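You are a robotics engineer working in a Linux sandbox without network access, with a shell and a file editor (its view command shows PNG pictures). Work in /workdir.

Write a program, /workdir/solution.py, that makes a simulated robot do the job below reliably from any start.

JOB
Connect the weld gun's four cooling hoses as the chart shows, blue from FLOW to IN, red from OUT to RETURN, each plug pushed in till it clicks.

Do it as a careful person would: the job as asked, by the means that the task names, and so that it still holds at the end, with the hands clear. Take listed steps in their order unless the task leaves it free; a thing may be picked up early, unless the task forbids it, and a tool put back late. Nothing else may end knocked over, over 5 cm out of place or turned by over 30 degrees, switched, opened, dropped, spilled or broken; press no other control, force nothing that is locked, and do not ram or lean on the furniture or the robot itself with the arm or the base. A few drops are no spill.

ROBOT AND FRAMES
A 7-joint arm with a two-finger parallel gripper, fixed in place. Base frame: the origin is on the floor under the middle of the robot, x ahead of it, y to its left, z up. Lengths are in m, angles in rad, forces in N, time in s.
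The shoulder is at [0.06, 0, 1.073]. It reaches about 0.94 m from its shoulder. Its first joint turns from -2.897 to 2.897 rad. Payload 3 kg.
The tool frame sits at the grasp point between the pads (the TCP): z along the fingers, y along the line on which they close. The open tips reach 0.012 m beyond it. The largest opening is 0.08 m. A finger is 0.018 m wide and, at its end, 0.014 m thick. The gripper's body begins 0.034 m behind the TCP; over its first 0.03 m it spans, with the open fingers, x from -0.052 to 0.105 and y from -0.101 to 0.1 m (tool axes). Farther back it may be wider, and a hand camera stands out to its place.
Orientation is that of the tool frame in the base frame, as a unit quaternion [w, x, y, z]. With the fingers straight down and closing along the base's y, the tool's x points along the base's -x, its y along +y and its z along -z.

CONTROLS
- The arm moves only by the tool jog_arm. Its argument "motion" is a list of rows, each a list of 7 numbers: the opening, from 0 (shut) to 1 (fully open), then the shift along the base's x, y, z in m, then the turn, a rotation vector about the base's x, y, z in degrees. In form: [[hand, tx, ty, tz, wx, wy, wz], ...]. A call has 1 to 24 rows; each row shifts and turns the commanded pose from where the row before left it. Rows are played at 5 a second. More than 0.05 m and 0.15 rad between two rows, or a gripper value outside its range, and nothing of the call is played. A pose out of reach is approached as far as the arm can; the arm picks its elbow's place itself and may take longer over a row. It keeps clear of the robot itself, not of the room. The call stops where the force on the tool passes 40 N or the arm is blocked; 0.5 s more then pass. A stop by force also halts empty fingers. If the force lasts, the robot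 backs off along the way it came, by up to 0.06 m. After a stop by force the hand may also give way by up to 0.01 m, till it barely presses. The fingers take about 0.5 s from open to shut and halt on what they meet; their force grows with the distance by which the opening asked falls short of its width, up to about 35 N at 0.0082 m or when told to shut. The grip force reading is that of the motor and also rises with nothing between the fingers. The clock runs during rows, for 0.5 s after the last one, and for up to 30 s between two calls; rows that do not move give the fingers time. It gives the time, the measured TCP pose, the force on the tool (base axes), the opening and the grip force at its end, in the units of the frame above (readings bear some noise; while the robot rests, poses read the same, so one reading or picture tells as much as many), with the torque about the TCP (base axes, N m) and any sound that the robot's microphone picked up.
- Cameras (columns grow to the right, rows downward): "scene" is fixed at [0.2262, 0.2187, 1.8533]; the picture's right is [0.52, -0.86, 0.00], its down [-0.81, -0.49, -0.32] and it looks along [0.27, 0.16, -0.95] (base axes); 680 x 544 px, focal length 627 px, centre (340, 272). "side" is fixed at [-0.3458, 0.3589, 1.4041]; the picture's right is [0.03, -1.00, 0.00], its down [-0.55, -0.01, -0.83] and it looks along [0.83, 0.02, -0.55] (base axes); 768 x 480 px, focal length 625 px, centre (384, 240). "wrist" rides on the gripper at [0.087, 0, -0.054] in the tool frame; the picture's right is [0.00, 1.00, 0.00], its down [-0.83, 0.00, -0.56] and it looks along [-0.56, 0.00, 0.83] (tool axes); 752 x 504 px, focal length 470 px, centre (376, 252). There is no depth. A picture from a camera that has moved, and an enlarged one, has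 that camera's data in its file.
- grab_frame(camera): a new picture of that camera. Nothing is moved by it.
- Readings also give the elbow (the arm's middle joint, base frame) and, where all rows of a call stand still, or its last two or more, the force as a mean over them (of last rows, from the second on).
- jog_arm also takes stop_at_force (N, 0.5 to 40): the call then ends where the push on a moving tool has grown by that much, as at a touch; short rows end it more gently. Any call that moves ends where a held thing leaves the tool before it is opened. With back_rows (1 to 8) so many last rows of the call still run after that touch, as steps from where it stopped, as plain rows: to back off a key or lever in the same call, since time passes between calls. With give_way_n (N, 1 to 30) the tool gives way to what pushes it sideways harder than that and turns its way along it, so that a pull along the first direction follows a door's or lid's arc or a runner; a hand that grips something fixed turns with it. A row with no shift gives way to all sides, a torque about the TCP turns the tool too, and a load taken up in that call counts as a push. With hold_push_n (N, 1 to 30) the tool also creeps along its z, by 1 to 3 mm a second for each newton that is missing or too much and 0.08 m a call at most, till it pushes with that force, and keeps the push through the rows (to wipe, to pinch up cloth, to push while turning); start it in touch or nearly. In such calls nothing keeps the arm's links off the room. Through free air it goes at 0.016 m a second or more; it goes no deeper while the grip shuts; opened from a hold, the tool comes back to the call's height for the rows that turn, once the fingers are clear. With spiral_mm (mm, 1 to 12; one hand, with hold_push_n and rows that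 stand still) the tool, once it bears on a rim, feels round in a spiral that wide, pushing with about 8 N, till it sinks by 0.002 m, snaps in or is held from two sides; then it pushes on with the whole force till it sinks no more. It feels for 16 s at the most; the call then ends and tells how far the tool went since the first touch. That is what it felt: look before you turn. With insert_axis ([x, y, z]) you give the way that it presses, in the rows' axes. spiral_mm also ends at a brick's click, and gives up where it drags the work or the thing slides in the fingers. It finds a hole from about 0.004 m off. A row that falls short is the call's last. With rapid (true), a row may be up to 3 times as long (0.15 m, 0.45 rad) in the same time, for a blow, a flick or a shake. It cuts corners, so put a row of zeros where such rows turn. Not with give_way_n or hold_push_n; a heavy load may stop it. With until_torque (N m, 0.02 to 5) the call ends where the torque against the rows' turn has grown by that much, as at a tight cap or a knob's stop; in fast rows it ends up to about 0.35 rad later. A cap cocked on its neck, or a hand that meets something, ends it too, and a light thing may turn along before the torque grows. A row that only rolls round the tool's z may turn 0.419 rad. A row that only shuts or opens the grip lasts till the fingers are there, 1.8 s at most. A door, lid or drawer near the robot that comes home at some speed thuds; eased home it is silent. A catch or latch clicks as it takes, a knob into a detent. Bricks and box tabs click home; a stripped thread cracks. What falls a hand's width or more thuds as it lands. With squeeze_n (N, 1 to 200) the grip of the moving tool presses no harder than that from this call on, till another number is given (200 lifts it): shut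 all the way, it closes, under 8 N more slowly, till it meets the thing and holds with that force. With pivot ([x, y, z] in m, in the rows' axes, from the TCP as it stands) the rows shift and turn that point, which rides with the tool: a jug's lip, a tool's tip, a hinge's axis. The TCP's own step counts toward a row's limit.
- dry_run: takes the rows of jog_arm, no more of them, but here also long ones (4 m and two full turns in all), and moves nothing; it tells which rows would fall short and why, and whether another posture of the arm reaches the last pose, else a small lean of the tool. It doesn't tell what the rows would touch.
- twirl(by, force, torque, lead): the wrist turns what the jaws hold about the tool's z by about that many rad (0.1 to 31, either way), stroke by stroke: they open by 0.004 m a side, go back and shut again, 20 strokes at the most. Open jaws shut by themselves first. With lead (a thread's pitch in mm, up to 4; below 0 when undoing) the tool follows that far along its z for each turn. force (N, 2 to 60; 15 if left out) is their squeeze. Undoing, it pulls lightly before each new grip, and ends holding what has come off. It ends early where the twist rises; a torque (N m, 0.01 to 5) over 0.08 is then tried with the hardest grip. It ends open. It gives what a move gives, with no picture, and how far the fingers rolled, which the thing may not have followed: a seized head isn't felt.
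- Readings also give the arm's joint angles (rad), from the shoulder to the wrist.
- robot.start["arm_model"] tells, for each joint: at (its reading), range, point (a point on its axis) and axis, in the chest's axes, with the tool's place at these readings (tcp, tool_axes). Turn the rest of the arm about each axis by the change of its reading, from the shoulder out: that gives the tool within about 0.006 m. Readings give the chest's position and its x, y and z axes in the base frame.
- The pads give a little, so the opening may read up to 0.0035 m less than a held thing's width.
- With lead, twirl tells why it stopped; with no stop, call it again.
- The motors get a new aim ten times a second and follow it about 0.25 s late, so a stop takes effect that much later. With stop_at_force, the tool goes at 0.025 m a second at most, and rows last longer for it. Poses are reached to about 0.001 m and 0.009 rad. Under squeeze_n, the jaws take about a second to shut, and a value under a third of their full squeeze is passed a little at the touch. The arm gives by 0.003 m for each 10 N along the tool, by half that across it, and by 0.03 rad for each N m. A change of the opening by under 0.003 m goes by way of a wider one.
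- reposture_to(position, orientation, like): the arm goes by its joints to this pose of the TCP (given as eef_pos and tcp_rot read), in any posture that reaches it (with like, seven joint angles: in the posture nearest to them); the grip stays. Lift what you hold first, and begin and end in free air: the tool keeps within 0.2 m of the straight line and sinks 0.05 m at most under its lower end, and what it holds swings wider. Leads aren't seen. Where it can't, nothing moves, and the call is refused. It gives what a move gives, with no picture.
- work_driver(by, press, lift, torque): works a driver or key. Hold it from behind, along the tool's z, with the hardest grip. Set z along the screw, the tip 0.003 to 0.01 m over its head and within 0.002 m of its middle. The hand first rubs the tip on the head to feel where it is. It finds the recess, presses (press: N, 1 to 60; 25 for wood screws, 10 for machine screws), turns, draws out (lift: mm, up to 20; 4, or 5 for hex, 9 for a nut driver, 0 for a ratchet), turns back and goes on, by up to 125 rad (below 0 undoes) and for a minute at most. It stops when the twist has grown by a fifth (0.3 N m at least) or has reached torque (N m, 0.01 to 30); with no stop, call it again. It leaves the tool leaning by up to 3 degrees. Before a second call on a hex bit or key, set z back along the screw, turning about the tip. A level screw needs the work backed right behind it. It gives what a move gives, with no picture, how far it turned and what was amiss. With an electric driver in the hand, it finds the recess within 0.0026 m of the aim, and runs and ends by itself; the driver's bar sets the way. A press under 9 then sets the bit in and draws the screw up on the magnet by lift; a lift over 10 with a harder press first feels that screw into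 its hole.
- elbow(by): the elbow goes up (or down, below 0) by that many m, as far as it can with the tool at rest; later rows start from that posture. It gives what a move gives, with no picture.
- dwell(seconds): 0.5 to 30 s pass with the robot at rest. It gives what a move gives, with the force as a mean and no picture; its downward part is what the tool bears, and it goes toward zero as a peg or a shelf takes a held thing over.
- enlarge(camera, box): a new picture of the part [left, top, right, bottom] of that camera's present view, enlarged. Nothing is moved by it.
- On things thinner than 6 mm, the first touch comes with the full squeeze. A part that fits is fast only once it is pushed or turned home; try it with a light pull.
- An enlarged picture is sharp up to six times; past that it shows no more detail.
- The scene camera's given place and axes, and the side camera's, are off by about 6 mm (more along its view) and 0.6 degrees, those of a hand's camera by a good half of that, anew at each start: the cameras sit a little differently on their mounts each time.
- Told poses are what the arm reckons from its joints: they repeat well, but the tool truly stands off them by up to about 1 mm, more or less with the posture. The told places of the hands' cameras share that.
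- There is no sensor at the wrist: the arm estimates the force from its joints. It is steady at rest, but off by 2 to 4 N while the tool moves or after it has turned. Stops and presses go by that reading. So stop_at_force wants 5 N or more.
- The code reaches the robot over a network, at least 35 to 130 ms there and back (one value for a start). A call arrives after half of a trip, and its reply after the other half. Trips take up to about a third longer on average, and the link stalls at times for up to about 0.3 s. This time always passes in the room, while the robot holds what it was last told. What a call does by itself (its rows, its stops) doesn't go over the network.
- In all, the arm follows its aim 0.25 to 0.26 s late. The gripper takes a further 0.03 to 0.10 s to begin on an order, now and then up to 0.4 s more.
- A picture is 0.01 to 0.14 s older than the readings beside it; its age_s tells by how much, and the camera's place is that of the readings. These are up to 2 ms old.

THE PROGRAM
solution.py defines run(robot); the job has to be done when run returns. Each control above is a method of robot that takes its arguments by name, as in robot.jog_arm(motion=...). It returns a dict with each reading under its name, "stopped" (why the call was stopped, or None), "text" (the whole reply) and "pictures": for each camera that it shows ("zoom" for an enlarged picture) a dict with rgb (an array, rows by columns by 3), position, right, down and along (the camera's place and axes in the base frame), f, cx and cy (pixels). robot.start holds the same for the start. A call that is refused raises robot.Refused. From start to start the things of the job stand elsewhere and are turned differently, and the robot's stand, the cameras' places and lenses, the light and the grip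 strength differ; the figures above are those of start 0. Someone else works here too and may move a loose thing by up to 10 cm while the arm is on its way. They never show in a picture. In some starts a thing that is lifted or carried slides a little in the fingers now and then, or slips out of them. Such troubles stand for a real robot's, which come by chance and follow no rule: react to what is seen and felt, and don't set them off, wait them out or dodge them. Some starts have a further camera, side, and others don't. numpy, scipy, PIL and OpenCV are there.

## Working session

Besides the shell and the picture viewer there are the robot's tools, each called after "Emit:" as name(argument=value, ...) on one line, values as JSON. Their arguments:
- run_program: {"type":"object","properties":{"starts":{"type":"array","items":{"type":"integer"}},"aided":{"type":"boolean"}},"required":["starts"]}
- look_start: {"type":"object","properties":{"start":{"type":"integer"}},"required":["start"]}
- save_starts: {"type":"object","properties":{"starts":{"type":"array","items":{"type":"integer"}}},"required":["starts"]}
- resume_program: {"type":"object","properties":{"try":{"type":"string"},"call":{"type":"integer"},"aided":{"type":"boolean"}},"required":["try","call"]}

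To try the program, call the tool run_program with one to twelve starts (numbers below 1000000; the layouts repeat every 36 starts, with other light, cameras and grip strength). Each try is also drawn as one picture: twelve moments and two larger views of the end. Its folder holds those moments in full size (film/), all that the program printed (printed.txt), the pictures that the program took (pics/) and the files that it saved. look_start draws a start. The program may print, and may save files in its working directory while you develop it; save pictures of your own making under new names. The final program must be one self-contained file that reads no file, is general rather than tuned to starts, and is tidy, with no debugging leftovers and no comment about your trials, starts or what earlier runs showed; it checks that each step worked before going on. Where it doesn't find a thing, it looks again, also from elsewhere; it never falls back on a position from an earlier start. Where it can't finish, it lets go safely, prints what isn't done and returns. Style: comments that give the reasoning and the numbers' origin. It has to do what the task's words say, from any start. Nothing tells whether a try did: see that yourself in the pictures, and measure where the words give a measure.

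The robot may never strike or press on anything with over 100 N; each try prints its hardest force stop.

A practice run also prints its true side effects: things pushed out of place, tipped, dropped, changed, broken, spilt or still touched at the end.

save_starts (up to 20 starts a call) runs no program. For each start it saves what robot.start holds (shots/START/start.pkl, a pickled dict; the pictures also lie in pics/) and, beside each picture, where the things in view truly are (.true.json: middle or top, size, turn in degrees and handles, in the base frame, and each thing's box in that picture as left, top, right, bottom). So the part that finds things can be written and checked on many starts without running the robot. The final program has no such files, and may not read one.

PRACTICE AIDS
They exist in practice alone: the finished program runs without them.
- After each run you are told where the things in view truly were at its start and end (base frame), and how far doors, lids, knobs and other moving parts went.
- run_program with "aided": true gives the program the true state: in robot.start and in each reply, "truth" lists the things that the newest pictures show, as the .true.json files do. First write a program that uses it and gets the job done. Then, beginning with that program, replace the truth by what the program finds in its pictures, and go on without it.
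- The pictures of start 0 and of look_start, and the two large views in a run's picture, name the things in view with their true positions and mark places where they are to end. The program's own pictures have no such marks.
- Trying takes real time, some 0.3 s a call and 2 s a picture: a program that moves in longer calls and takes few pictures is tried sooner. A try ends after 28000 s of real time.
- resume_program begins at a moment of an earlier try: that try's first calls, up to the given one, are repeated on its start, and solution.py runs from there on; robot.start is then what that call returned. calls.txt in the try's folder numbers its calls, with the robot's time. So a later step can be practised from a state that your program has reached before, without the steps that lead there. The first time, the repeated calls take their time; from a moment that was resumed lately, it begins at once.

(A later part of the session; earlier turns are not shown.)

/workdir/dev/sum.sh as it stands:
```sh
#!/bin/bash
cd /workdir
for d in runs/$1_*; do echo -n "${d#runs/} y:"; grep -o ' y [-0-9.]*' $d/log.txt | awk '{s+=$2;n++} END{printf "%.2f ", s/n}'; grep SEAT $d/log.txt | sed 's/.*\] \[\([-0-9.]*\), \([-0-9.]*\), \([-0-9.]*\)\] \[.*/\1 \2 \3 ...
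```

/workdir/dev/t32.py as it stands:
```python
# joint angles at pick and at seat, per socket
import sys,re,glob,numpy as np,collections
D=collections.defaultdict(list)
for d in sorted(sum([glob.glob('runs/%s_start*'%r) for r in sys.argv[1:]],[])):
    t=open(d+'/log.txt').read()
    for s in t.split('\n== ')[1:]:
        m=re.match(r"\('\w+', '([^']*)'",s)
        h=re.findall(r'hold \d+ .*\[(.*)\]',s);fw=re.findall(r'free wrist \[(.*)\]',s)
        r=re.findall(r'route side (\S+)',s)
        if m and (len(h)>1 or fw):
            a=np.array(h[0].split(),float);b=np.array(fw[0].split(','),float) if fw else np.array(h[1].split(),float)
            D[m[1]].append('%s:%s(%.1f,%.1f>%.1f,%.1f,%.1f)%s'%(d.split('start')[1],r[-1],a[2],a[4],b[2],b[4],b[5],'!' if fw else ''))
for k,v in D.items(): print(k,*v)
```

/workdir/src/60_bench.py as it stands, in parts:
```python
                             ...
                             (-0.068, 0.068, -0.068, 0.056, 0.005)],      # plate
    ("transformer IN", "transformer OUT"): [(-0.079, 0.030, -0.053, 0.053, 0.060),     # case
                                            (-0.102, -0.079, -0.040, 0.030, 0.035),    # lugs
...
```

```bash
cd /workdir && dev/sum.sh 041; python3 dev/t32.py 041; grep -h PROUD runs/041*/log.txt runs/034*/log.txt runs/035*/log.txt | sed "s/transformer/T/g; s/[(',)]//g"; grep -h 'thud\|pop\| force ' runs/041*/log.txt | cut -c1-150
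```

```text
041_start40 y:-0.93 1.1/13 0.6/6 0.5/6 0.1/6 0.1/9 0.2/9 0.4/9 0.5/6  oor 1 dry 0 looks 10
041_start45 y:-0.56 0.4/6 0.1/6 0.3/6 0.3/7 0.2/9 0.1/7 0.2/9 0.4/9  oor 1 dry 18 looks 11
041_start55 y:0.06 1.7/14 0.4/6 0.6/6 0.4/6 0.6/6 0.4/6 0.4/6 0.7/6  oor 2 dry 0 looks 14
041_start68 y:0.10 0.4/6 0.3/9 0.5/6 0.0/9 0.1/6 0.4/6 1.6/4 0.2/6 0.2/6  oor 5 dry 1 looks 12
041_start71 y:-0.02 0.4/9 1.4/6 0.1/7 0.6/9 0.3/9 0.2/6 0.3/7 0.2/6  oor 1 dry 0 looks 12
041_start72 y:0.49 0.3/6 0.1/6 0.2/6 0.2/6 0.4/6 0.3/9 0.1/9 0.3/9  oor 1 dry 1 looks 9
gun OUT 40:-30(-0.1,-1.1>0.5,0.5,1.0) 45:-15(-0.2,-1.4>0.2,0.8,1.2) 55:-15(-0.2,-1.2>0.3,0.6,1.2) 68:-20(-0.1,-1.1>0.4,0.6,1.1) 71:-40(-0.2,-1.0>0.5,0.5,0.9) 72:-40(-0.2,-1.0>0.4,0.6,0.9)
RETURN 2 40:-110(-0.3,0.6>-0.4,2.2,-0.2) 45:-115(-0.4,0.6>-0.5,2.2,-0.3) 55:-115(-0.4,1.0>0.1,1.8,-0.5) 68:-115(-0.2,0.6>-0.1,2.2,-0.6)! 68:-115(0.1,0.2>-0.7,0.6,-0.1) 71:-110(-0.4,0.7>-0.3,1.5,-0.1) 72:-115(-0.3,0.9>-0.6,1.2,-0.0)
transformer IN 40:-20(0.2,-1.0>0.7,0.4,0.6) 45:-20(-0.2,-1.1>0.5,0.8,0.5) 55:-15(0.3,-0.9>0.5,0.7,0.6) 68:-20(0.1,-0.7>0.7,0.3,0.6) 71:-15(-0.0,-1.0>0.3,0.8,0.9) 72:-15(0.3,-0.8>0.8,0.2,0.8)
RETURN 1 40:-80(0.3,-0.9>0.5,-2.0,0.0) 45:-80(0.6,-1.0>0.8,-2.2,0.3) 55:-80(0.6,-1.1>0.8,-2.3,0.3) 68:-75(0.3,-0.9>0.9,-2.3,0.2) 71:-80(0.5,-1.2>1.0,-2.0,0.2) 72:-75(0.3,-0.8>1.0,-2.1,0.1)
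FLOW 1 40:-100(-0.1,-0.1>-1.1,-0.9,-0.6)! 45:-75(-0.2,0.5>-0.2,-0.5,-0.6)! 55:-65(-0.1,0.5>0.5,-0.3,-0.5) 68:-65(-0.2,0.1>0.6,-0.3,-0.3) 71:-65(-0.2,0.1>0.8,-0.0,-0.2) 72:-100(-0.2,0.2>-0.8,-0.5,-0.5)!
transformer OUT 40:-105(-0.2,0.3>-0.8,0.5,-0.1) 45:-105(-0.2,0.3>-0.9,0.5,-0.1) 55:-105(-0.1,0.8>-0.9,0.7,-0.1) 68:-105(-0.2,0.3>-1.0,0.4,-0.1) 71:-110(-0.2,0.5>-0.9,0.8,-0.2) 72:-110(-0.2,0.8>-0.9,0.8,-0.2)
FLOW 2 40:-95(-0.1,-0.9>-0.2,2.8,0.0) 45:0(0.3,1.3>-1.9,-0.5,1.0) 55:-90(0.2,-1.3>-0.3,2.8,0.1) 68:-95(0.1,0.7>-1.0,2.6,0.4) 71:-95(-0.2,0.8>-0.2,2.5,0.1) 72:-95(-0.2,0.9>-0.2,2.5,0.1)
gun IN 40:-85(-0.4,0.4>-0.5,2.0,0.4) 45:-80(-0.5,0.2>-0.2,2.1,0.3) 55:-85(-0.4,0.1>-0.8,2.3,0.6) 68:-85(-0.4,0.3>-0.7,2.2,0.5) 71:-85(-0.4,-0.0>-0.4,1.9,0.4) 72:-80(-0.1,0.3>-0.1,1.9,0.4)
   PROUD [FLOW 1 [-1.2 -0.9 0.3] T IN [-0.9 0.2] T OUT [-1.6 -0.6 0.1] RETURN 1 [-0.3 -0.2 0.7] FLOW 2 [-0.2 -0.2 -0.5] gun IN [-0.2 -0.6 -0.9] gun OUT [0.9 0.7 -0.9] RETURN 2 [0.7 0.1 0.1]]
   PROUD [FLOW 1 [-1.1 -0.6 -0.4] T IN [-0.5 0.0] T OUT [-1.3 -0.5 0.1] RETURN 1 [-0.9 -0.2 0.1] FLOW 2 [-0.5 -0.7 -1.1] gun IN [-0.1 -0.7 -1.3] gun OUT [1.2 0.1 0.1] RETURN 2 [0.1 -0.2 -0.3]]
   PROUD [FLOW 1 [-0.8 -1.2 -0.1] T IN [-0.3 0.8] T OUT [-1.0 0.1 0.4] RETURN 1 [0.2 0.5 0.7] FLOW 2 [-0.3 -0.8 -0.7] gun IN [-0.3 -0.9 -1.5] gun OUT [0.5 0.8 0.4] RETURN 2 [0.3 0.3 0.9]]
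   PROUD [FLOW 1 [-0.9 -1.0 -0.7] T IN [-0.2 -0.0] T OUT [-1.2 -0.6 0.0] RETURN 1 [0.3 -0.5 0.1] FLOW 2 [-1.1 -0.6 -0.8] gun IN [0.1 -0.6 -1.1] gun OUT [0.5 -0.0 -0.4] RETURN 2 [0.1 -0.1 -0.2]]
   PROUD [FLOW 1 [-1.7 -1.3 -0.5] T IN [-1.1 0.3] T OUT [-1.9 -0.8 0.3] RETURN 1 [0.4 0.6 1.1] FLOW 2 [-1.6 -1.3 -0.6] gun IN [-0.5 -0.7 -1.4] gun OUT [0.3 0.0 -0.6] RETURN 2 [1.2 0.8 0.2]]
   PROUD [FLOW 1 [-1.1 -0.7 -0.6] T IN [-0.7 -0.4] T OUT [-1.2 -0.7 -0.0] RETURN 1 [-0.0 0.4 0.2] FLOW 2 [-0.6 -1.1 -1.0] gun IN [-0.2 -0.8 -1.1] gun OUT [0.6 0.4 -0.1] RETURN 2 [-0.5 0.2 -0.3]]
   PROUD [T OUT [-1.3 -0.1 0.7] RETURN 1 [-0.1 0.5 0.8] gun OUT [1.6 0.6 -0.9] RETURN 2 [0.3 1.2 -0.2] FLOW 1 [-0.5 -0.3 -0.7] T IN [-0.7 0.7] FLOW 2 [-0.7 -0.8 -0.5] gun IN [-0.2 -0.5 -1.4]]
   PROUD [T OUT [-1.5 -0.3 0.6] RETURN 1 [0.0 0.1 0.7] gun OUT [1.9 0.7 -0.5] RETURN 2 [0.9 1.0 0.1] FLOW 1 [-0.8 -0.9 -0.2] T IN [-0.7 0.4] FLOW 2 [-0.2 -0.4 -1.0] gun IN [-0.2 -0.8 -1.5]]
   PROUD [T OUT [-1.1 0.0 0.5] RETURN 1 [0.5 0.5 0.5] gun OUT [1.3 0.3 -0.2] RETURN 2 [0.1 0.2 0.3] FLOW 1 [-0.7 -0.3 -0.0] T IN [0.0 1.3] FLOW 2 [-0.3 -0.7 -0.6] gun IN [-0.3 -0.5 -1.2]]
   PROUD [T OUT [-1.0 -0.6 0.7] RETURN 1 [0.6 0.2 0.4] gun OUT [0.0 0.8 -0.0] RETURN 2 [1.1 0.6 0.3] FLOW 1 [-1.0 -0.1 0.2] T IN [0.3 0.3] FLOW 2 [-0.5 -0.6 -0.1] gun IN [0.1 -0.2 -1.1]]
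   PROUD [T OUT [-1.3 0.0 0.5] RETURN 1 [0.3 0.5 0.2] gun OUT [0.9 0.5 0.2] RETURN 2 [-0.6 -0.3 0.0] FLOW 1 [-0.7 -0.7 -0.5] T IN [-0.3 0.0] FLOW 2 [-0.8 -0.1 -0.5] gun IN [0.0 -0.7 -1.1]]
   PROUD [T OUT [-1.5 -0.8 0.4] RETURN 1 [0.9 1.1 0.9] gun OUT [1.5 1.1 -0.7] RETURN 2 [1.4 -0.2 -0.5] FLOW 1 [-0.8 -0.4 -0.4] T IN [-0.5 0.7] FLOW 2 [0.0 -0.5 -1.2] gun IN [0.2 -0.5 -1.3]]
   PROUD [T OUT [-0.9 -0.1 0.5] RETURN 1 [0.3 -0.2 -0.0] gun OUT [0.4 0.5 -0.6] RETURN 2 [1.0 -0.2 -0.3] FLOW 1 [0.1 -0.4 0.5] T IN [-0.4 0.2] FLOW 2 [-1.0 -0.9 -1.0] gun IN [-0.1 -1.3 -1.3]]
   PROUD [T OUT [-1.2 -0.5 -0.0] RETURN 1 [-0.4 -0.7 -0.3] gun OUT [1.1 -0.3 -1.1] RETURN 2 [0.7 0.2 0.4] FLOW 1 [-1.1 -1.2 -0.3] T IN [-0.7 0.3] FLOW 2 [-0.9 -1.1 -0.7] gun IN [-0.4 -0.9 -1.6]]
   PROUD [FLOW 1 [-0.6 -1.0 -0.1] T IN [-0.9 0.4] T OUT [-1.6 -1.0 0.2] RETURN 1 [-0.9 0.5 1.0] FLOW 2 [-0.4 -0.5 -0.8] gun IN [0.2 -0.8 -1.3] gun OUT [1.3 0.5 -0.1] RETURN 2 [0.1 0.6 0.1]]
   PROUD [FLOW 1 [-0.9 -0.5 -0.4] T IN [-0.3 0.4] T OUT [-1.6 -0.1 0.5] RETURN 1 [0.1 0.6 0.7] FLOW 2 [-0.9 -0.9 -0.9] gun IN [0.2 -0.6 -0.9] gun OUT [0.5 0.5 0.0] RETURN 2 [-0.1 1.0 0.3]]
      call 152 260.5 jog_arm stopped in row 7: the force on the tool changed by as much as was asked; the commanded pos {} [0.3, 4.5, 0.9] [0.3652, 0.
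      call 87 151.2 jog_arm stopped in row 16: the force on the tool changed by as much as was asked; the commanded po {} [-0.5, -0.9, 1.2] [0.4534, 0
      call 256 455.1 jog_arm stopped in row 11: the force on the tool changed by as much as was asked; the commanded po {} [-0.2, 0.0, 1.5] [0.5383, 0
```

View /workdir/runs/041_start68/film.png

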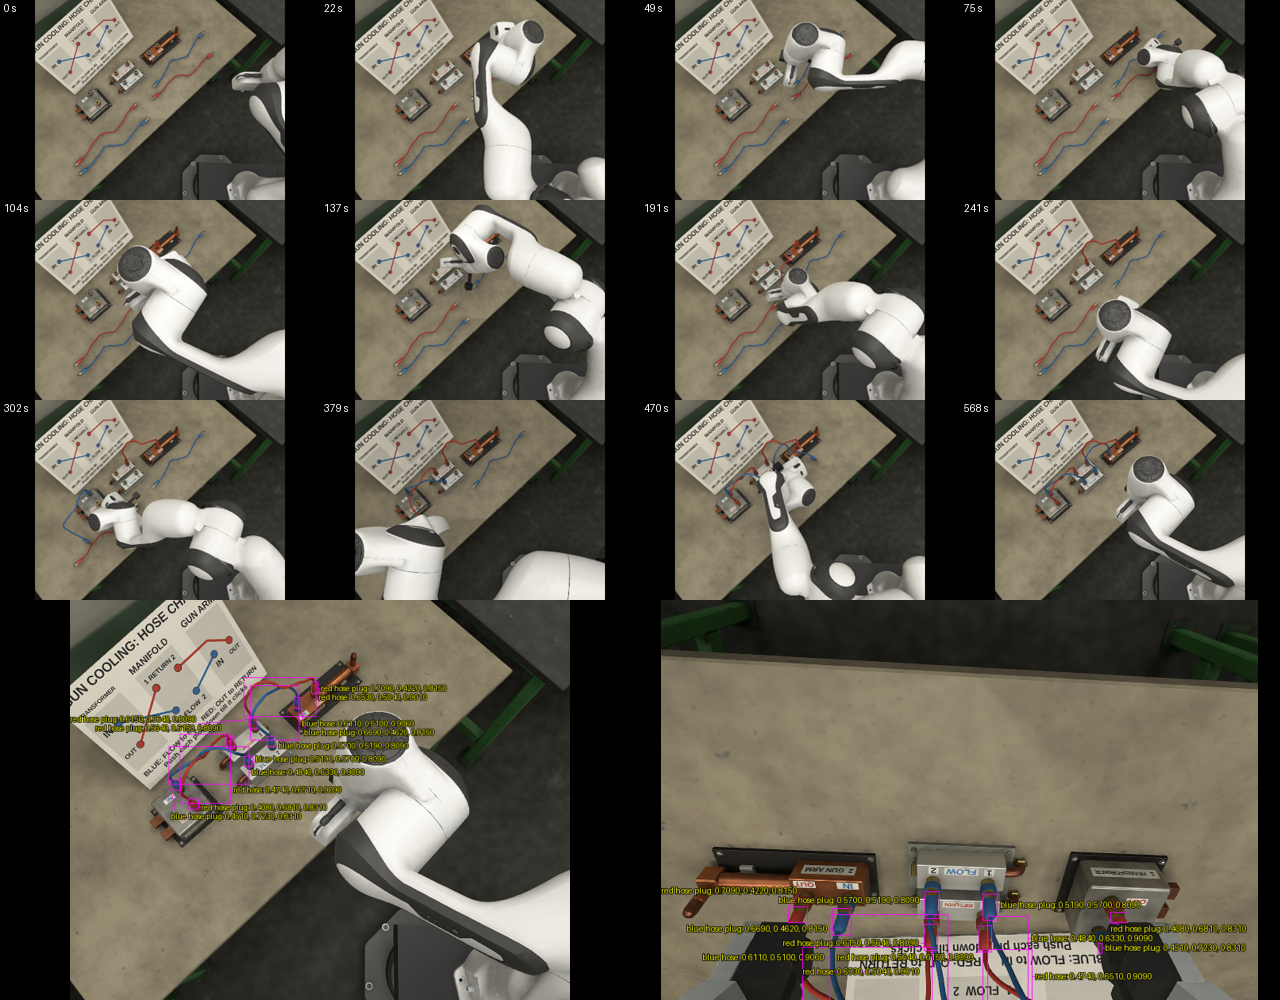

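Emit:
run_program(starts=[3601,3638,3675,3713,3750,3787,3824,3862,3899,3938,3976,4021])

```text
start 3601: the program ran to its end; ended at 1696 s after 730 calls; force stops 0; side effects: none; picture: runs/042_start3601/film.png
truly, at the start (base frame, m): blue hose middle [0.222, 0.551, 0.744]; blue hose plug middle [0.091, 0.675, 0.748], turned -133.0 degrees; blue hose plug middle [0.352, 0.425, 0.748], turned -133.0 degrees; red hose middle [0.351, 0.483, 0.744]; red hose plug middle [0.236, 0.623, 0.748], turned -140.0 degrees; red hose plug middle [0.464, 0.341, 0.748], turned -140.0 degrees; blue hose middle [0.633, 0.236, 0.744]; blue hose plug middle [0.503, 0.361, 0.748], turned -133.0 degrees; blue hose plug middle [0.763, 0.109, 0.748], turned -133.0 degrees; red hose middle [0.713, 0.204, 0.744]; red hose plug middle [0.592, 0.337, 0.748], turned -141.0 degrees; red hose plug middle [0.813, 0.051, 0.748], turned -142.0 degrees
truly, at the end (base frame, m): blue hose middle [0.614, 0.444, 0.904]; blue hose plug middle [0.57, 0.449, 0.81], turned -154.0 degrees; blue hose plug middle [0.669, 0.391, 0.815], turned 75.0 degrees; red hose middle [0.481, 0.582, 0.91]; red hose plug middle [0.564, 0.544, 0.809], turned -119.0 degrees; red hose plug middle [0.408, 0.61, 0.831], turned -20.0 degrees; blue hose middle [0.483, 0.579, 0.911]; blue hose plug middle [0.45, 0.653, 0.831], turned 131.0 degrees; blue hose plug middle [0.519, 0.499, 0.809], turned 90.0 degrees; red hose middle [0.659, 0.441, 0.9]; red hose plug middle [0.615, 0.493, 0.809], turned -145.0 degrees; red hose plug middle [0.709, 0.351, 0.815], turned 125.0 degrees
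trying again: the arm couldn't follow its way
trying again: the arm couldn't follow its way
draw [-388 -160   24] [ -4. -13.  -4.] [-360 -164   17] [-42. -13. -42.] -13.078277880950353 0.175908275642813
trying again: the arm couldn't follow its way
trying again: the arm couldn't follow its way
draw [132   9  86] [-273.   40. -273.] [128 -85 175] [-255.   40. -255.] 40.0 3.5574696860697164
trying again: a move was cut short: stopped in row 3: the force on the tool changed by as much as was asked; t
all four hoses are connected

start 3638: the program ran to its end; ended at 576 s after 318 calls; force stops 0; side effects: none; picture: runs/042_start3638/film.png
truly, at the start (base frame, m): blue hose middle [0.22, 0.551, 0.744]; blue hose plug middle [0.084, 0.669, 0.748], turned -130.0 degrees; blue hose plug middle [0.356, 0.431, 0.748], turned -130.0 degrees; red hose middle [0.311, 0.574, 0.744]; red hose plug middle [0.2, 0.716, 0.748], turned -141.0 degrees; red hose plug middle [0.421, 0.43, 0.748], turned -141.0 degrees; blue hose middle [0.636, 0.294, 0.746]; blue hose plug middle [0.478, 0.366, 0.748], turned 67.0 degrees; blue hose plug middle [0.74, 0.152, 0.748], turned -142.0 degrees; red hose middle [0.572, 0.349, 0.744]; red hose plug middle [0.449, 0.481, 0.748], turned -119.0 degrees; red hose plug middle [0.689, 0.209, 0.748], turned -138.0 degrees
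truly, at the end (base frame, m): blue hose middle [0.485, 0.58, 0.911]; blue hose plug middle [0.45, 0.653, 0.831], turned 127.0 degrees; blue hose plug middle [0.519, 0.499, 0.809], turned 86.0 degrees; red hose middle [0.484, 0.585, 0.909]; red hose plug middle [0.408, 0.61, 0.831], turned 152.0 degrees; red hose plug middle [0.564, 0.544, 0.809], turned 77.0 degrees; blue hose middle [0.634, 0.428, 0.91]; blue hose plug middle [0.67, 0.391, 0.815], turned 150.0 degrees; blue hose plug middle [0.57, 0.448, 0.809], turned 45.0 degrees; red hose middle [0.659, 0.441, 0.899]; red hose plug middle [0.615, 0.493, 0.809], turned -149.0 degrees; red hose plug middle [0.709, 0.351, 0.815], turned 126.0 degrees
draw [ 264 -111    4] [-42.   0. -42.] [ 263 -162   12] [-36.   0. -36.] 0.0 1.287988725369603
all four hoses are connected

start 3675: the program ran to its end; ended at 597 s after 323 calls; force stops 0; side effects: none; picture: runs/042_start3675/film.png
truly, at the start (base frame, m): blue hose middle [0.253, 0.469, 0.746]; blue hose plug middle [0.15, 0.616, 0.748], turned -144.0 degrees; blue hose plug middle [0.349, 0.315, 0.748], turned 33.0 degrees; red hose middle [0.302, 0.458, 0.744]; red hose plug middle [0.138, 0.535, 0.748], turned -115.0 degrees; red hose plug middle [0.465, 0.379, 0.748], turned -115.0 degrees; blue hose middle [0.732, 0.143, 0.744]; blue hose plug middle [0.582, 0.244, 0.748], turned -123.0 degrees; blue hose plug middle [0.882, 0.041, 0.748], turned -123.0 degrees; red hose middle [0.538, 0.135, 0.744]; red hose plug middle [0.429, 0.279, 0.748], turned -142.0 degrees; red hose plug middle [0.646, -0.01, 0.748], turned -142.0 degrees
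truly, at the end (base frame, m): blue hose middle [0.52, 0.475, 0.911]; blue hose plug middle [0.486, 0.547, 0.831], turned 109.0 degrees; blue hose plug middle [0.555, 0.393, 0.809], turned 77.0 degrees; red hose middle [0.527, 0.468, 0.91]; red hose plug middle [0.443, 0.504, 0.831], turned 135.0 degrees; red hose plug middle [0.6, 0.439, 0.809], turned 130.0 degrees; blue hose middle [0.647, 0.334, 0.906]; blue hose plug middle [0.605, 0.343, 0.809], turned -139.0 degrees; blue hose plug middle [0.705, 0.285, 0.815], turned 33.0 degrees; red hose middle [0.688, 0.331, 0.9]; red hose plug middle [0.65, 0.387, 0.809], turned -111.0 degrees; red hose plug middle [0.745, 0.245, 0.815], turned 115.0 degrees
draw [  98 -116    4] [-216.    0. -216.] [  99 -165   12] [-225.    0. -225.] 0.0 1.295642202531332
press RETURN 1 -95
all four hoses are connected

start 3713: the program ran to its end; ended at 539 s after 295 calls; force stops 0; side effects: none; picture: runs/042_start3713/film.png
truly, at the start (base frame, m): blue hose middle [0.168, 0.386, 0.744]; blue hose plug middle [0.042, 0.516, 0.748], turned -135.0 degrees; blue hose plug middle [0.293, 0.255, 0.748], turned -135.0 degrees; red hose middle [0.212, 0.464, 0.744]; red hose plug middle [0.104, 0.61, 0.748], turned -143.0 degrees; red hose plug middle [0.318, 0.318, 0.748], turned -143.0 degrees; blue hose middle [0.573, 0.141, 0.744]; blue hose plug middle [0.464, 0.286, 0.748], turned -142.0 degrees; blue hose plug middle [0.68, -0.005, 0.748], turned -143.0 degrees; red hose middle [0.539, 0.111, 0.744]; red hose plug middle [0.427, 0.252, 0.748], turned -141.0 degrees; red hose plug middle [0.651, -0.032, 0.748], turned -141.0 degrees
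truly, at the end (base frame, m): blue hose middle [0.538, 0.366, 0.907]; blue hose plug middle [0.599, 0.32, 0.815], turned -140.0 degrees; blue hose plug middle [0.499, 0.378, 0.809], turned 35.0 degrees; red hose middle [0.582, 0.363, 0.901]; red hose plug middle [0.544, 0.423, 0.809], turned -139.0 degrees; red hose plug middle [0.639, 0.281, 0.815], turned 125.0 degrees; blue hose middle [0.41, 0.506, 0.91]; blue hose plug middle [0.379, 0.582, 0.831], turned 110.0 degrees; blue hose plug middle [0.448, 0.428, 0.809], turned 97.0 degrees; red hose middle [0.42, 0.504, 0.91]; red hose plug middle [0.337, 0.54, 0.831], turned 133.0 degrees; red hose plug middle [0.494, 0.474, 0.809], turned 119.0 degrees; hose chart middle [0.603, 0.601, 0.873], turned -49.0 degrees
all four hoses are connected

start 3750: the program ran to its end; ended at 593 s after 326 calls; force stops 0; side effects: none; picture: runs/042_start3750/film.png
truly, at the start (base frame, m): blue hose middle [0.144, 0.554, 0.744]; blue hose plug middle [0.007, 0.672, 0.748], turned -130.0 degrees; blue hose plug middle [0.281, 0.435, 0.748], turned -130.0 degrees; red hose middle [0.261, 0.551, 0.744]; red hose plug middle [0.153, 0.696, 0.748], turned -143.0 degrees; red hose plug middle [0.367, 0.404, 0.748], turned -143.0 degrees; blue hose middle [0.618, 0.211, 0.744]; blue hose plug middle [0.499, 0.348, 0.748], turned -138.0 degrees; blue hose plug middle [0.736, 0.073, 0.748], turned -138.0 degrees; red hose middle [0.511, 0.172, 0.744]; red hose plug middle [0.408, 0.321, 0.748], turned -145.0 degrees; red hose plug middle [0.612, 0.022, 0.748], turned -145.0 degrees
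truly, at the end (base frame, m): blue hose middle [0.539, 0.436, 0.907]; blue hose plug middle [0.599, 0.391, 0.815], turned -144.0 degrees; blue hose plug middle [0.499, 0.448, 0.809], turned 40.0 degrees; red hose middle [0.584, 0.428, 0.901]; red hose plug middle [0.544, 0.493, 0.809], turned -166.0 degrees; red hose plug middle [0.639, 0.351, 0.815], turned 151.0 degrees; blue hose middle [0.409, 0.579, 0.91]; blue hose plug middle [0.379, 0.653, 0.831], turned 130.0 degrees; blue hose plug middle [0.448, 0.499, 0.809], turned 96.0 degrees; red hose middle [0.42, 0.576, 0.91]; red hose plug middle [0.337, 0.61, 0.831], turned 163.0 degrees; red hose plug middle [0.494, 0.544, 0.809], turned 130.0 degrees
draw [-109 -152    4] [-222.    0. -222.] [ -49 -194   12] [-215.    0. -215.] 0.0 0.7155913785091296
all four hoses are connected

start 3787: the program ran to its end; ended at 556 s after 300 calls; force stops 0; side effects: none; picture: runs/042_start3787/film.png
truly, at the start (base frame, m): blue hose middle [0.277, 0.58, 0.744]; blue hose plug middle [0.191, 0.736, 0.748], turned -145.0 degrees; blue hose plug middle [0.36, 0.421, 0.748], turned -149.0 degrees; red hose middle [0.275, 0.553, 0.75]; red hose plug middle [0.135, 0.668, 0.748], turned 53.0 degrees; red hose plug middle [0.415, 0.437, 0.748], turned -131.0 degrees; blue hose middle [0.681, 0.248, 0.744]; blue hose plug middle [0.534, 0.354, 0.748], turned -125.0 degrees; blue hose plug middle [0.827, 0.141, 0.748], turned -125.0 degrees; red hose middle [0.631, 0.215, 0.744]; red hose plug middle [0.491, 0.33, 0.748], turned -129.0 degrees; red hose plug middle [0.769, 0.098, 0.748], turned -129.0 degrees
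truly, at the end (base frame, m): blue hose middle [0.482, 0.579, 0.91]; blue hose plug middle [0.45, 0.653, 0.831], turned 126.0 degrees; blue hose plug middle [0.519, 0.499, 0.809], turned 87.0 degrees; red hose middle [0.495, 0.564, 0.907]; red hose plug middle [0.408, 0.61, 0.831], turned -15.0 degrees; red hose plug middle [0.564, 0.544, 0.809], turned -112.0 degrees; blue hose middle [0.61, 0.439, 0.906]; blue hose plug middle [0.57, 0.448, 0.809], turned -140.0 degrees; blue hose plug middle [0.67, 0.391, 0.815], turned 46.0 degrees; red hose middle [0.653, 0.436, 0.901]; red hose plug middle [0.615, 0.494, 0.809], turned -126.0 degrees; red hose plug middle [0.709, 0.351, 0.815], turned 118.0 degrees
draw [ 128 -117    4] [-37.   0. -37.] [ 129 -165   12] [-45.   0. -45.] 0.0 0.3314627499283543
all four hoses are connected

start 3824: the program ran to its end; ended at 592 s after 314 calls; force stops 0; side effects: none; picture: runs/042_start3824/film.png
truly, at the start (base frame, m): blue hose middle [0.281, 0.446, 0.744]; blue hose plug middle [0.139, 0.559, 0.748], turned -127.0 degrees; blue hose plug middle [0.422, 0.332, 0.748], turned -128.0 degrees; red hose middle [0.372, 0.425, 0.747]; red hose plug middle [0.225, 0.529, 0.748], turned 94.0 degrees; red hose plug middle [0.497, 0.29, 0.748], turned -130.0 degrees; blue hose middle [0.656, 0.089, 0.744]; blue hose plug middle [0.535, 0.223, 0.748], turned -137.0 degrees; blue hose plug middle [0.776, -0.047, 0.748], turned -138.0 degrees; red hose middle [0.656, -0.033, 0.744]; red hose plug middle [0.545, 0.111, 0.748], turned -142.0 degrees; red hose plug middle [0.764, -0.177, 0.748], turned -142.0 degrees; hose chart middle [0.653, 0.528, 0.873], turned -42.0 degrees
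truly, at the end (base frame, m): blue hose middle [0.647, 0.264, 0.906]; blue hose plug middle [0.605, 0.272, 0.809], turned -129.0 degrees; blue hose plug middle [0.705, 0.214, 0.815], turned 63.0 degrees; red hose middle [0.692, 0.254, 0.902]; red hose plug middle [0.745, 0.175, 0.815], turned -91.0 degrees; red hose plug middle [0.65, 0.317, 0.809], turned 94.0 degrees; blue hose middle [0.515, 0.402, 0.909]; blue hose plug middle [0.485, 0.476, 0.831], turned 127.0 degrees; blue hose plug middle [0.554, 0.322, 0.809], turned 98.0 degrees; red hose middle [0.53, 0.389, 0.908]; red hose plug middle [0.443, 0.434, 0.831], turned 140.0 degrees; red hose plug middle [0.6, 0.367, 0.809], turned 179.0 degrees; hose chart middle [0.653, 0.528, 0.873], turned -42.0 degrees
draw [-347 -112    4] [-33.   0. -33.] [-343 -187   12] [-36.   0. -36.] 0.0 0.423387700767097
all four hoses are connected

start 3862: the program ran to its end; ended at 557 s after 308 calls; force stops 0; side effects: none; picture: runs/042_start3862/film.png
truly, at the start (base frame, m): blue hose middle [0.328, 0.614, 0.744]; blue hose plug middle [0.215, 0.756, 0.748], turned -141.0 degrees; blue hose plug middle [0.44, 0.472, 0.748], turned -141.0 degrees; red hose middle [0.339, 0.526, 0.747]; red hose plug middle [0.188, 0.629, 0.748], turned -123.0 degrees; red hose plug middle [0.49, 0.429, 0.748], turned 56.0 degrees; blue hose middle [0.675, 0.193, 0.747]; blue hose plug middle [0.541, 0.314, 0.748], turned 48.0 degrees; blue hose plug middle [0.808, 0.07, 0.748], turned -152.0 degrees; red hose middle [0.741, 0.15, 0.744]; red hose plug middle [0.632, 0.292, 0.748], turned -140.0 degrees; red hose plug middle [0.848, 0.005, 0.748], turned -138.0 degrees
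truly, at the end (base frame, m): blue hose middle [0.554, 0.506, 0.911]; blue hose plug middle [0.59, 0.428, 0.809], turned -86.0 degrees; blue hose plug middle [0.521, 0.582, 0.831], turned -61.0 degrees; red hose middle [0.554, 0.51, 0.908]; red hose plug middle [0.479, 0.54, 0.831], turned 160.0 degrees; red hose plug middle [0.635, 0.474, 0.809], turned 52.0 degrees; blue hose middle [0.705, 0.333, 0.905]; blue hose plug middle [0.64, 0.377, 0.809], turned 49.0 degrees; blue hose plug middle [0.74, 0.32, 0.815], turned -119.0 degrees; red hose middle [0.725, 0.367, 0.901]; red hose plug middle [0.686, 0.423, 0.809], turned -140.0 degrees; red hose plug middle [0.78, 0.28, 0.815], turned 97.0 degrees
draw [  96 -130    4] [-52.   0. -52.] [  97 -194   12] [-57.   0. -57.] 0.0 0.7185260073289137
all four hoses are connected

start 3899: the program ran to its end; ended at 728 s after 383 calls; force stops 0; side effects: none; picture: runs/042_start3899/film.png
truly, at the start (base frame, m): blue hose middle [0.288, 0.311, 0.744]; blue hose plug middle [0.17, 0.448, 0.748], turned -138.0 degrees; blue hose plug middle [0.405, 0.173, 0.748], turned -139.0 degrees; red hose middle [0.349, 0.436, 0.744]; red hose plug middle [0.268, 0.597, 0.748], turned -153.0 degrees; red hose plug middle [0.429, 0.273, 0.748], turned -153.0 degrees; blue hose middle [0.611, 0.133, 0.744]; blue hose plug middle [0.507, 0.281, 0.748], turned -144.0 degrees; blue hose plug middle [0.714, -0.016, 0.748], turned -144.0 degrees; red hose middle [0.62, -0.019, 0.744]; red hose plug middle [0.492, 0.109, 0.748], turned -134.0 degrees; red hose plug middle [0.746, -0.148, 0.748], turned -134.0 degrees
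truly, at the end (base frame, m): blue hose middle [0.65, 0.266, 0.905]; blue hose plug middle [0.605, 0.272, 0.809], turned -130.0 degrees; blue hose plug middle [0.705, 0.214, 0.815], turned 49.0 degrees; red hose middle [0.687, 0.256, 0.9]; red hose plug middle [0.65, 0.317, 0.809], turned -147.0 degrees; red hose plug middle [0.745, 0.175, 0.815], turned 118.0 degrees; blue hose middle [0.515, 0.401, 0.909]; blue hose plug middle [0.485, 0.476, 0.831], turned 125.0 degrees; blue hose plug middle [0.554, 0.322, 0.809], turned 100.0 degrees; red hose middle [0.527, 0.395, 0.91]; red hose plug middle [0.443, 0.434, 0.831], turned 132.0 degrees; red hose plug middle [0.6, 0.368, 0.809], turned 133.0 degrees
draw [-156 -138    4] [-233.    0. -233.] [-159 -194   12] [-214.    0. -214.] 0.0 0.302489344947336
free wrist [2.857, -0.7, -2.478, 2.379, -0.145, -0.518, -0.527]
trying again: the arm fell short of its pose
all four hoses are connected

start 3938: the program ran to its end; ended at 644 s after 339 calls; force stops 0; side effects: none; picture: runs/042_start3938/film.png
truly, at the start (base frame, m): blue hose middle [0.534, 0.392, 0.744]; blue hose plug middle [0.412, 0.526, 0.748], turned -137.0 degrees; blue hose plug middle [0.654, 0.257, 0.748], turned -137.0 degrees; red hose middle [0.396, 0.403, 0.744]; red hose plug middle [0.266, 0.529, 0.748], turned -134.0 degrees; red hose plug middle [0.524, 0.274, 0.748], turned -134.0 degrees; blue hose middle [0.717, 0.177, 0.744]; blue hose plug middle [0.584, 0.304, 0.748], turned -126.0 degrees; blue hose plug middle [0.873, 0.086, 0.748], turned -126.0 degrees; red hose middle [0.749, 0.083, 0.744]; red hose plug middle [0.596, 0.18, 0.748], turned -122.0 degrees; red hose plug middle [0.9, -0.016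, 0.748], turned -122.0 degrees
truly, at the end (base frame, m): blue hose middle [0.718, 0.329, 0.907]; blue hose plug middle [0.776, 0.285, 0.815], turned -167.0 degrees; blue hose plug middle [0.676, 0.342, 0.809], turned 40.0 degrees; red hose middle [0.593, 0.475, 0.911]; red hose plug middle [0.514, 0.504, 0.831], turned 156.0 degrees; red hose plug middle [0.67, 0.438, 0.809], turned 73.0 degrees; blue hose middle [0.576, 0.464, 0.909]; blue hose plug middle [0.556, 0.547, 0.831], turned -153.0 degrees; blue hose plug middle [0.625, 0.393, 0.809], turned 93.0 degrees; red hose middle [0.76, 0.333, 0.9]; red hose plug middle [0.721, 0.387, 0.809], turned -124.0 degrees; red hose plug middle [0.815, 0.245, 0.815], turned 84.0 degrees
draw [276 -95   4] [-197.    0. -197.] [ 274 -172   12] [-206.    0. -206.] 0.0 1.2092682897300393
draw [ 31 -97   4] [-248.    0. -248.] [  29 -187   12] [-232.    0. -232.] 0.0 1.6430479272310619
all four hoses are connected

start 3976: the program ran to its end; ended at 837 s after 448 calls; force stops 0; side effects: none; picture: runs/042_start3976/film.png
truly, at the start (base frame, m): blue hose middle [0.174, 0.427, 0.744]; blue hose plug middle [0.044, 0.554, 0.748], turned -134.0 degrees; blue hose plug middle [0.302, 0.299, 0.748], turned -134.0 degrees; red hose middle [0.296, 0.454, 0.749]; red hose plug middle [0.149, 0.557, 0.748], turned -127.0 degrees; red hose plug middle [0.437, 0.339, 0.748], turned -127.0 degrees; blue hose middle [0.513, 0.254, 0.744]; blue hose plug middle [0.376, 0.373, 0.748], turned -129.0 degrees; blue hose plug middle [0.655, 0.142, 0.748], turned -129.0 degrees; red hose middle [0.524, 0.16, 0.744]; red hose plug middle [0.361, 0.237, 0.748], turned -115.0 degrees; red hose plug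 middle [0.687, 0.081, 0.748], turned -115.0 degrees
truly, at the end (base frame, m): blue hose middle [0.412, 0.509, 0.91]; blue hose plug middle [0.38, 0.582, 0.831], turned 125.0 degrees; blue hose plug middle [0.448, 0.428, 0.809], turned 86.0 degrees; red hose middle [0.576, 0.353, 0.901]; red hose plug middle [0.639, 0.281, 0.815], turned -48.0 degrees; red hose plug middle [0.544, 0.423, 0.809], turned 11.0 degrees; blue hose middle [0.542, 0.365, 0.906]; blue hose plug middle [0.599, 0.32, 0.815], turned -164.0 degrees; blue hose plug middle [0.499, 0.378, 0.809], turned 35.0 degrees; red hose middle [0.421, 0.502, 0.91]; red hose plug middle [0.337, 0.54, 0.831], turned 140.0 degrees; red hose plug middle [0.494, 0.474, 0.809], turned 145.0 degrees
draw [-288 -147    4] [-38.   0. -38.] [-348 -164   12] [-43.   0. -43.] 0.0 0.25292632084901806
trying again: the plug sits in the hand so that it can't be seated
trying again: the plug sits in the hand so that it can't be seated
draw [301 -90   4] [-42.   0. -42.] [ 300 -165   12] [-45.   0. -45.] 0.0 0.8825581001978244
trying again: the arm couldn't follow its way
all four hoses are connected

start 4021: the program ran to its end; ended at 480 s after 275 calls; force stops 0; side effects: none; picture: runs/042_start4021/film.png
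truly, at the start (base frame, m): blue hose middle [0.225, 0.589, 0.744]; blue hose plug middle [0.122, 0.738, 0.748], turned -145.0 degrees; blue hose plug middle [0.325, 0.439, 0.748], turned -145.0 degrees; red hose middle [0.321, 0.535, 0.745]; red hose plug middle [0.168, 0.632, 0.749], turned 105.0 degrees; red hose plug middle [0.476, 0.44, 0.748], turned -121.0 degrees; blue hose middle [0.525, 0.262, 0.744]; blue hose plug middle [0.37, 0.346, 0.748], turned 67.0 degrees; blue hose plug middle [0.672, 0.159, 0.748], turned -124.0 degrees; red hose middle [0.563, 0.154, 0.748]; red hose plug middle [0.414, 0.258, 0.748], turned 60.0 degrees; red hose plug middle [0.717, 0.057, 0.748], turned -131.0 degrees
truly, at the end (base frame, m): blue hose middle [0.611, 0.435, 0.907]; blue hose plug middle [0.669, 0.391, 0.815], turned -163.0 degrees; blue hose plug middle [0.57, 0.448, 0.809], turned 46.0 degrees; red hose middle [0.486, 0.585, 0.909]; red hose plug middle [0.408, 0.611, 0.831], turned 153.0 degrees; red hose plug middle [0.564, 0.544, 0.809], turned 87.0 degrees; blue hose middle [0.484, 0.58, 0.911]; blue hose plug middle [0.45, 0.653, 0.831], turned 127.0 degrees; blue hose plug middle [0.519, 0.499, 0.809], turned 92.0 degrees; red hose middle [0.67, 0.411, 0.902]; red hose plug middle [0.615, 0.493, 0.809], turned 79.0 degrees; red hose plug middle [0.71, 0.351, 0.815], turned -73.0 degrees
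all four hoses are connected
```

```bash
cd /workdir && ls && ls runs | tail -30 && wc -l src/*.py && cat dev/build.sh
```

```text
dev
pics
runs
shots
solution.py
src
start0
035_start68
035_start71
035_start72
036_start40
037_start12
037_start4
038_start12
039_start12
039_start35
039_start9
040_start22
040_start32
041_start40
041_start45
041_start55
041_start68
041_start71
041_start72
042_start3601
042_start3638
042_start3675
042_start3713
042_start3750
042_start3787
042_start3824
042_start3862
042_start3899
042_start3938
042_start3976
042_start4021
  128 src/10_geometry.py
   83 src/20_view.py
  105 src/30_sockets.py
  131 src/40_plugs.py
   21 src/42_hold.py
  138 src/45_hoses.py
  141 src/50_arm.py
  108 src/60_bench.py
  147 src/65_eyes.py
  233 src/68_plan.py
  257 src/70_job.py
 1492 total
#!/bin/bash
# build.sh [final]
cd /workdir
if [ "$1" = final ]; then cat src/*.py | grep -v '#DEV' > solution.py; else cat src/*.py dev/hooks.py > solution.py; fi
python3 -c "import solution" && wc -l solution.py
```

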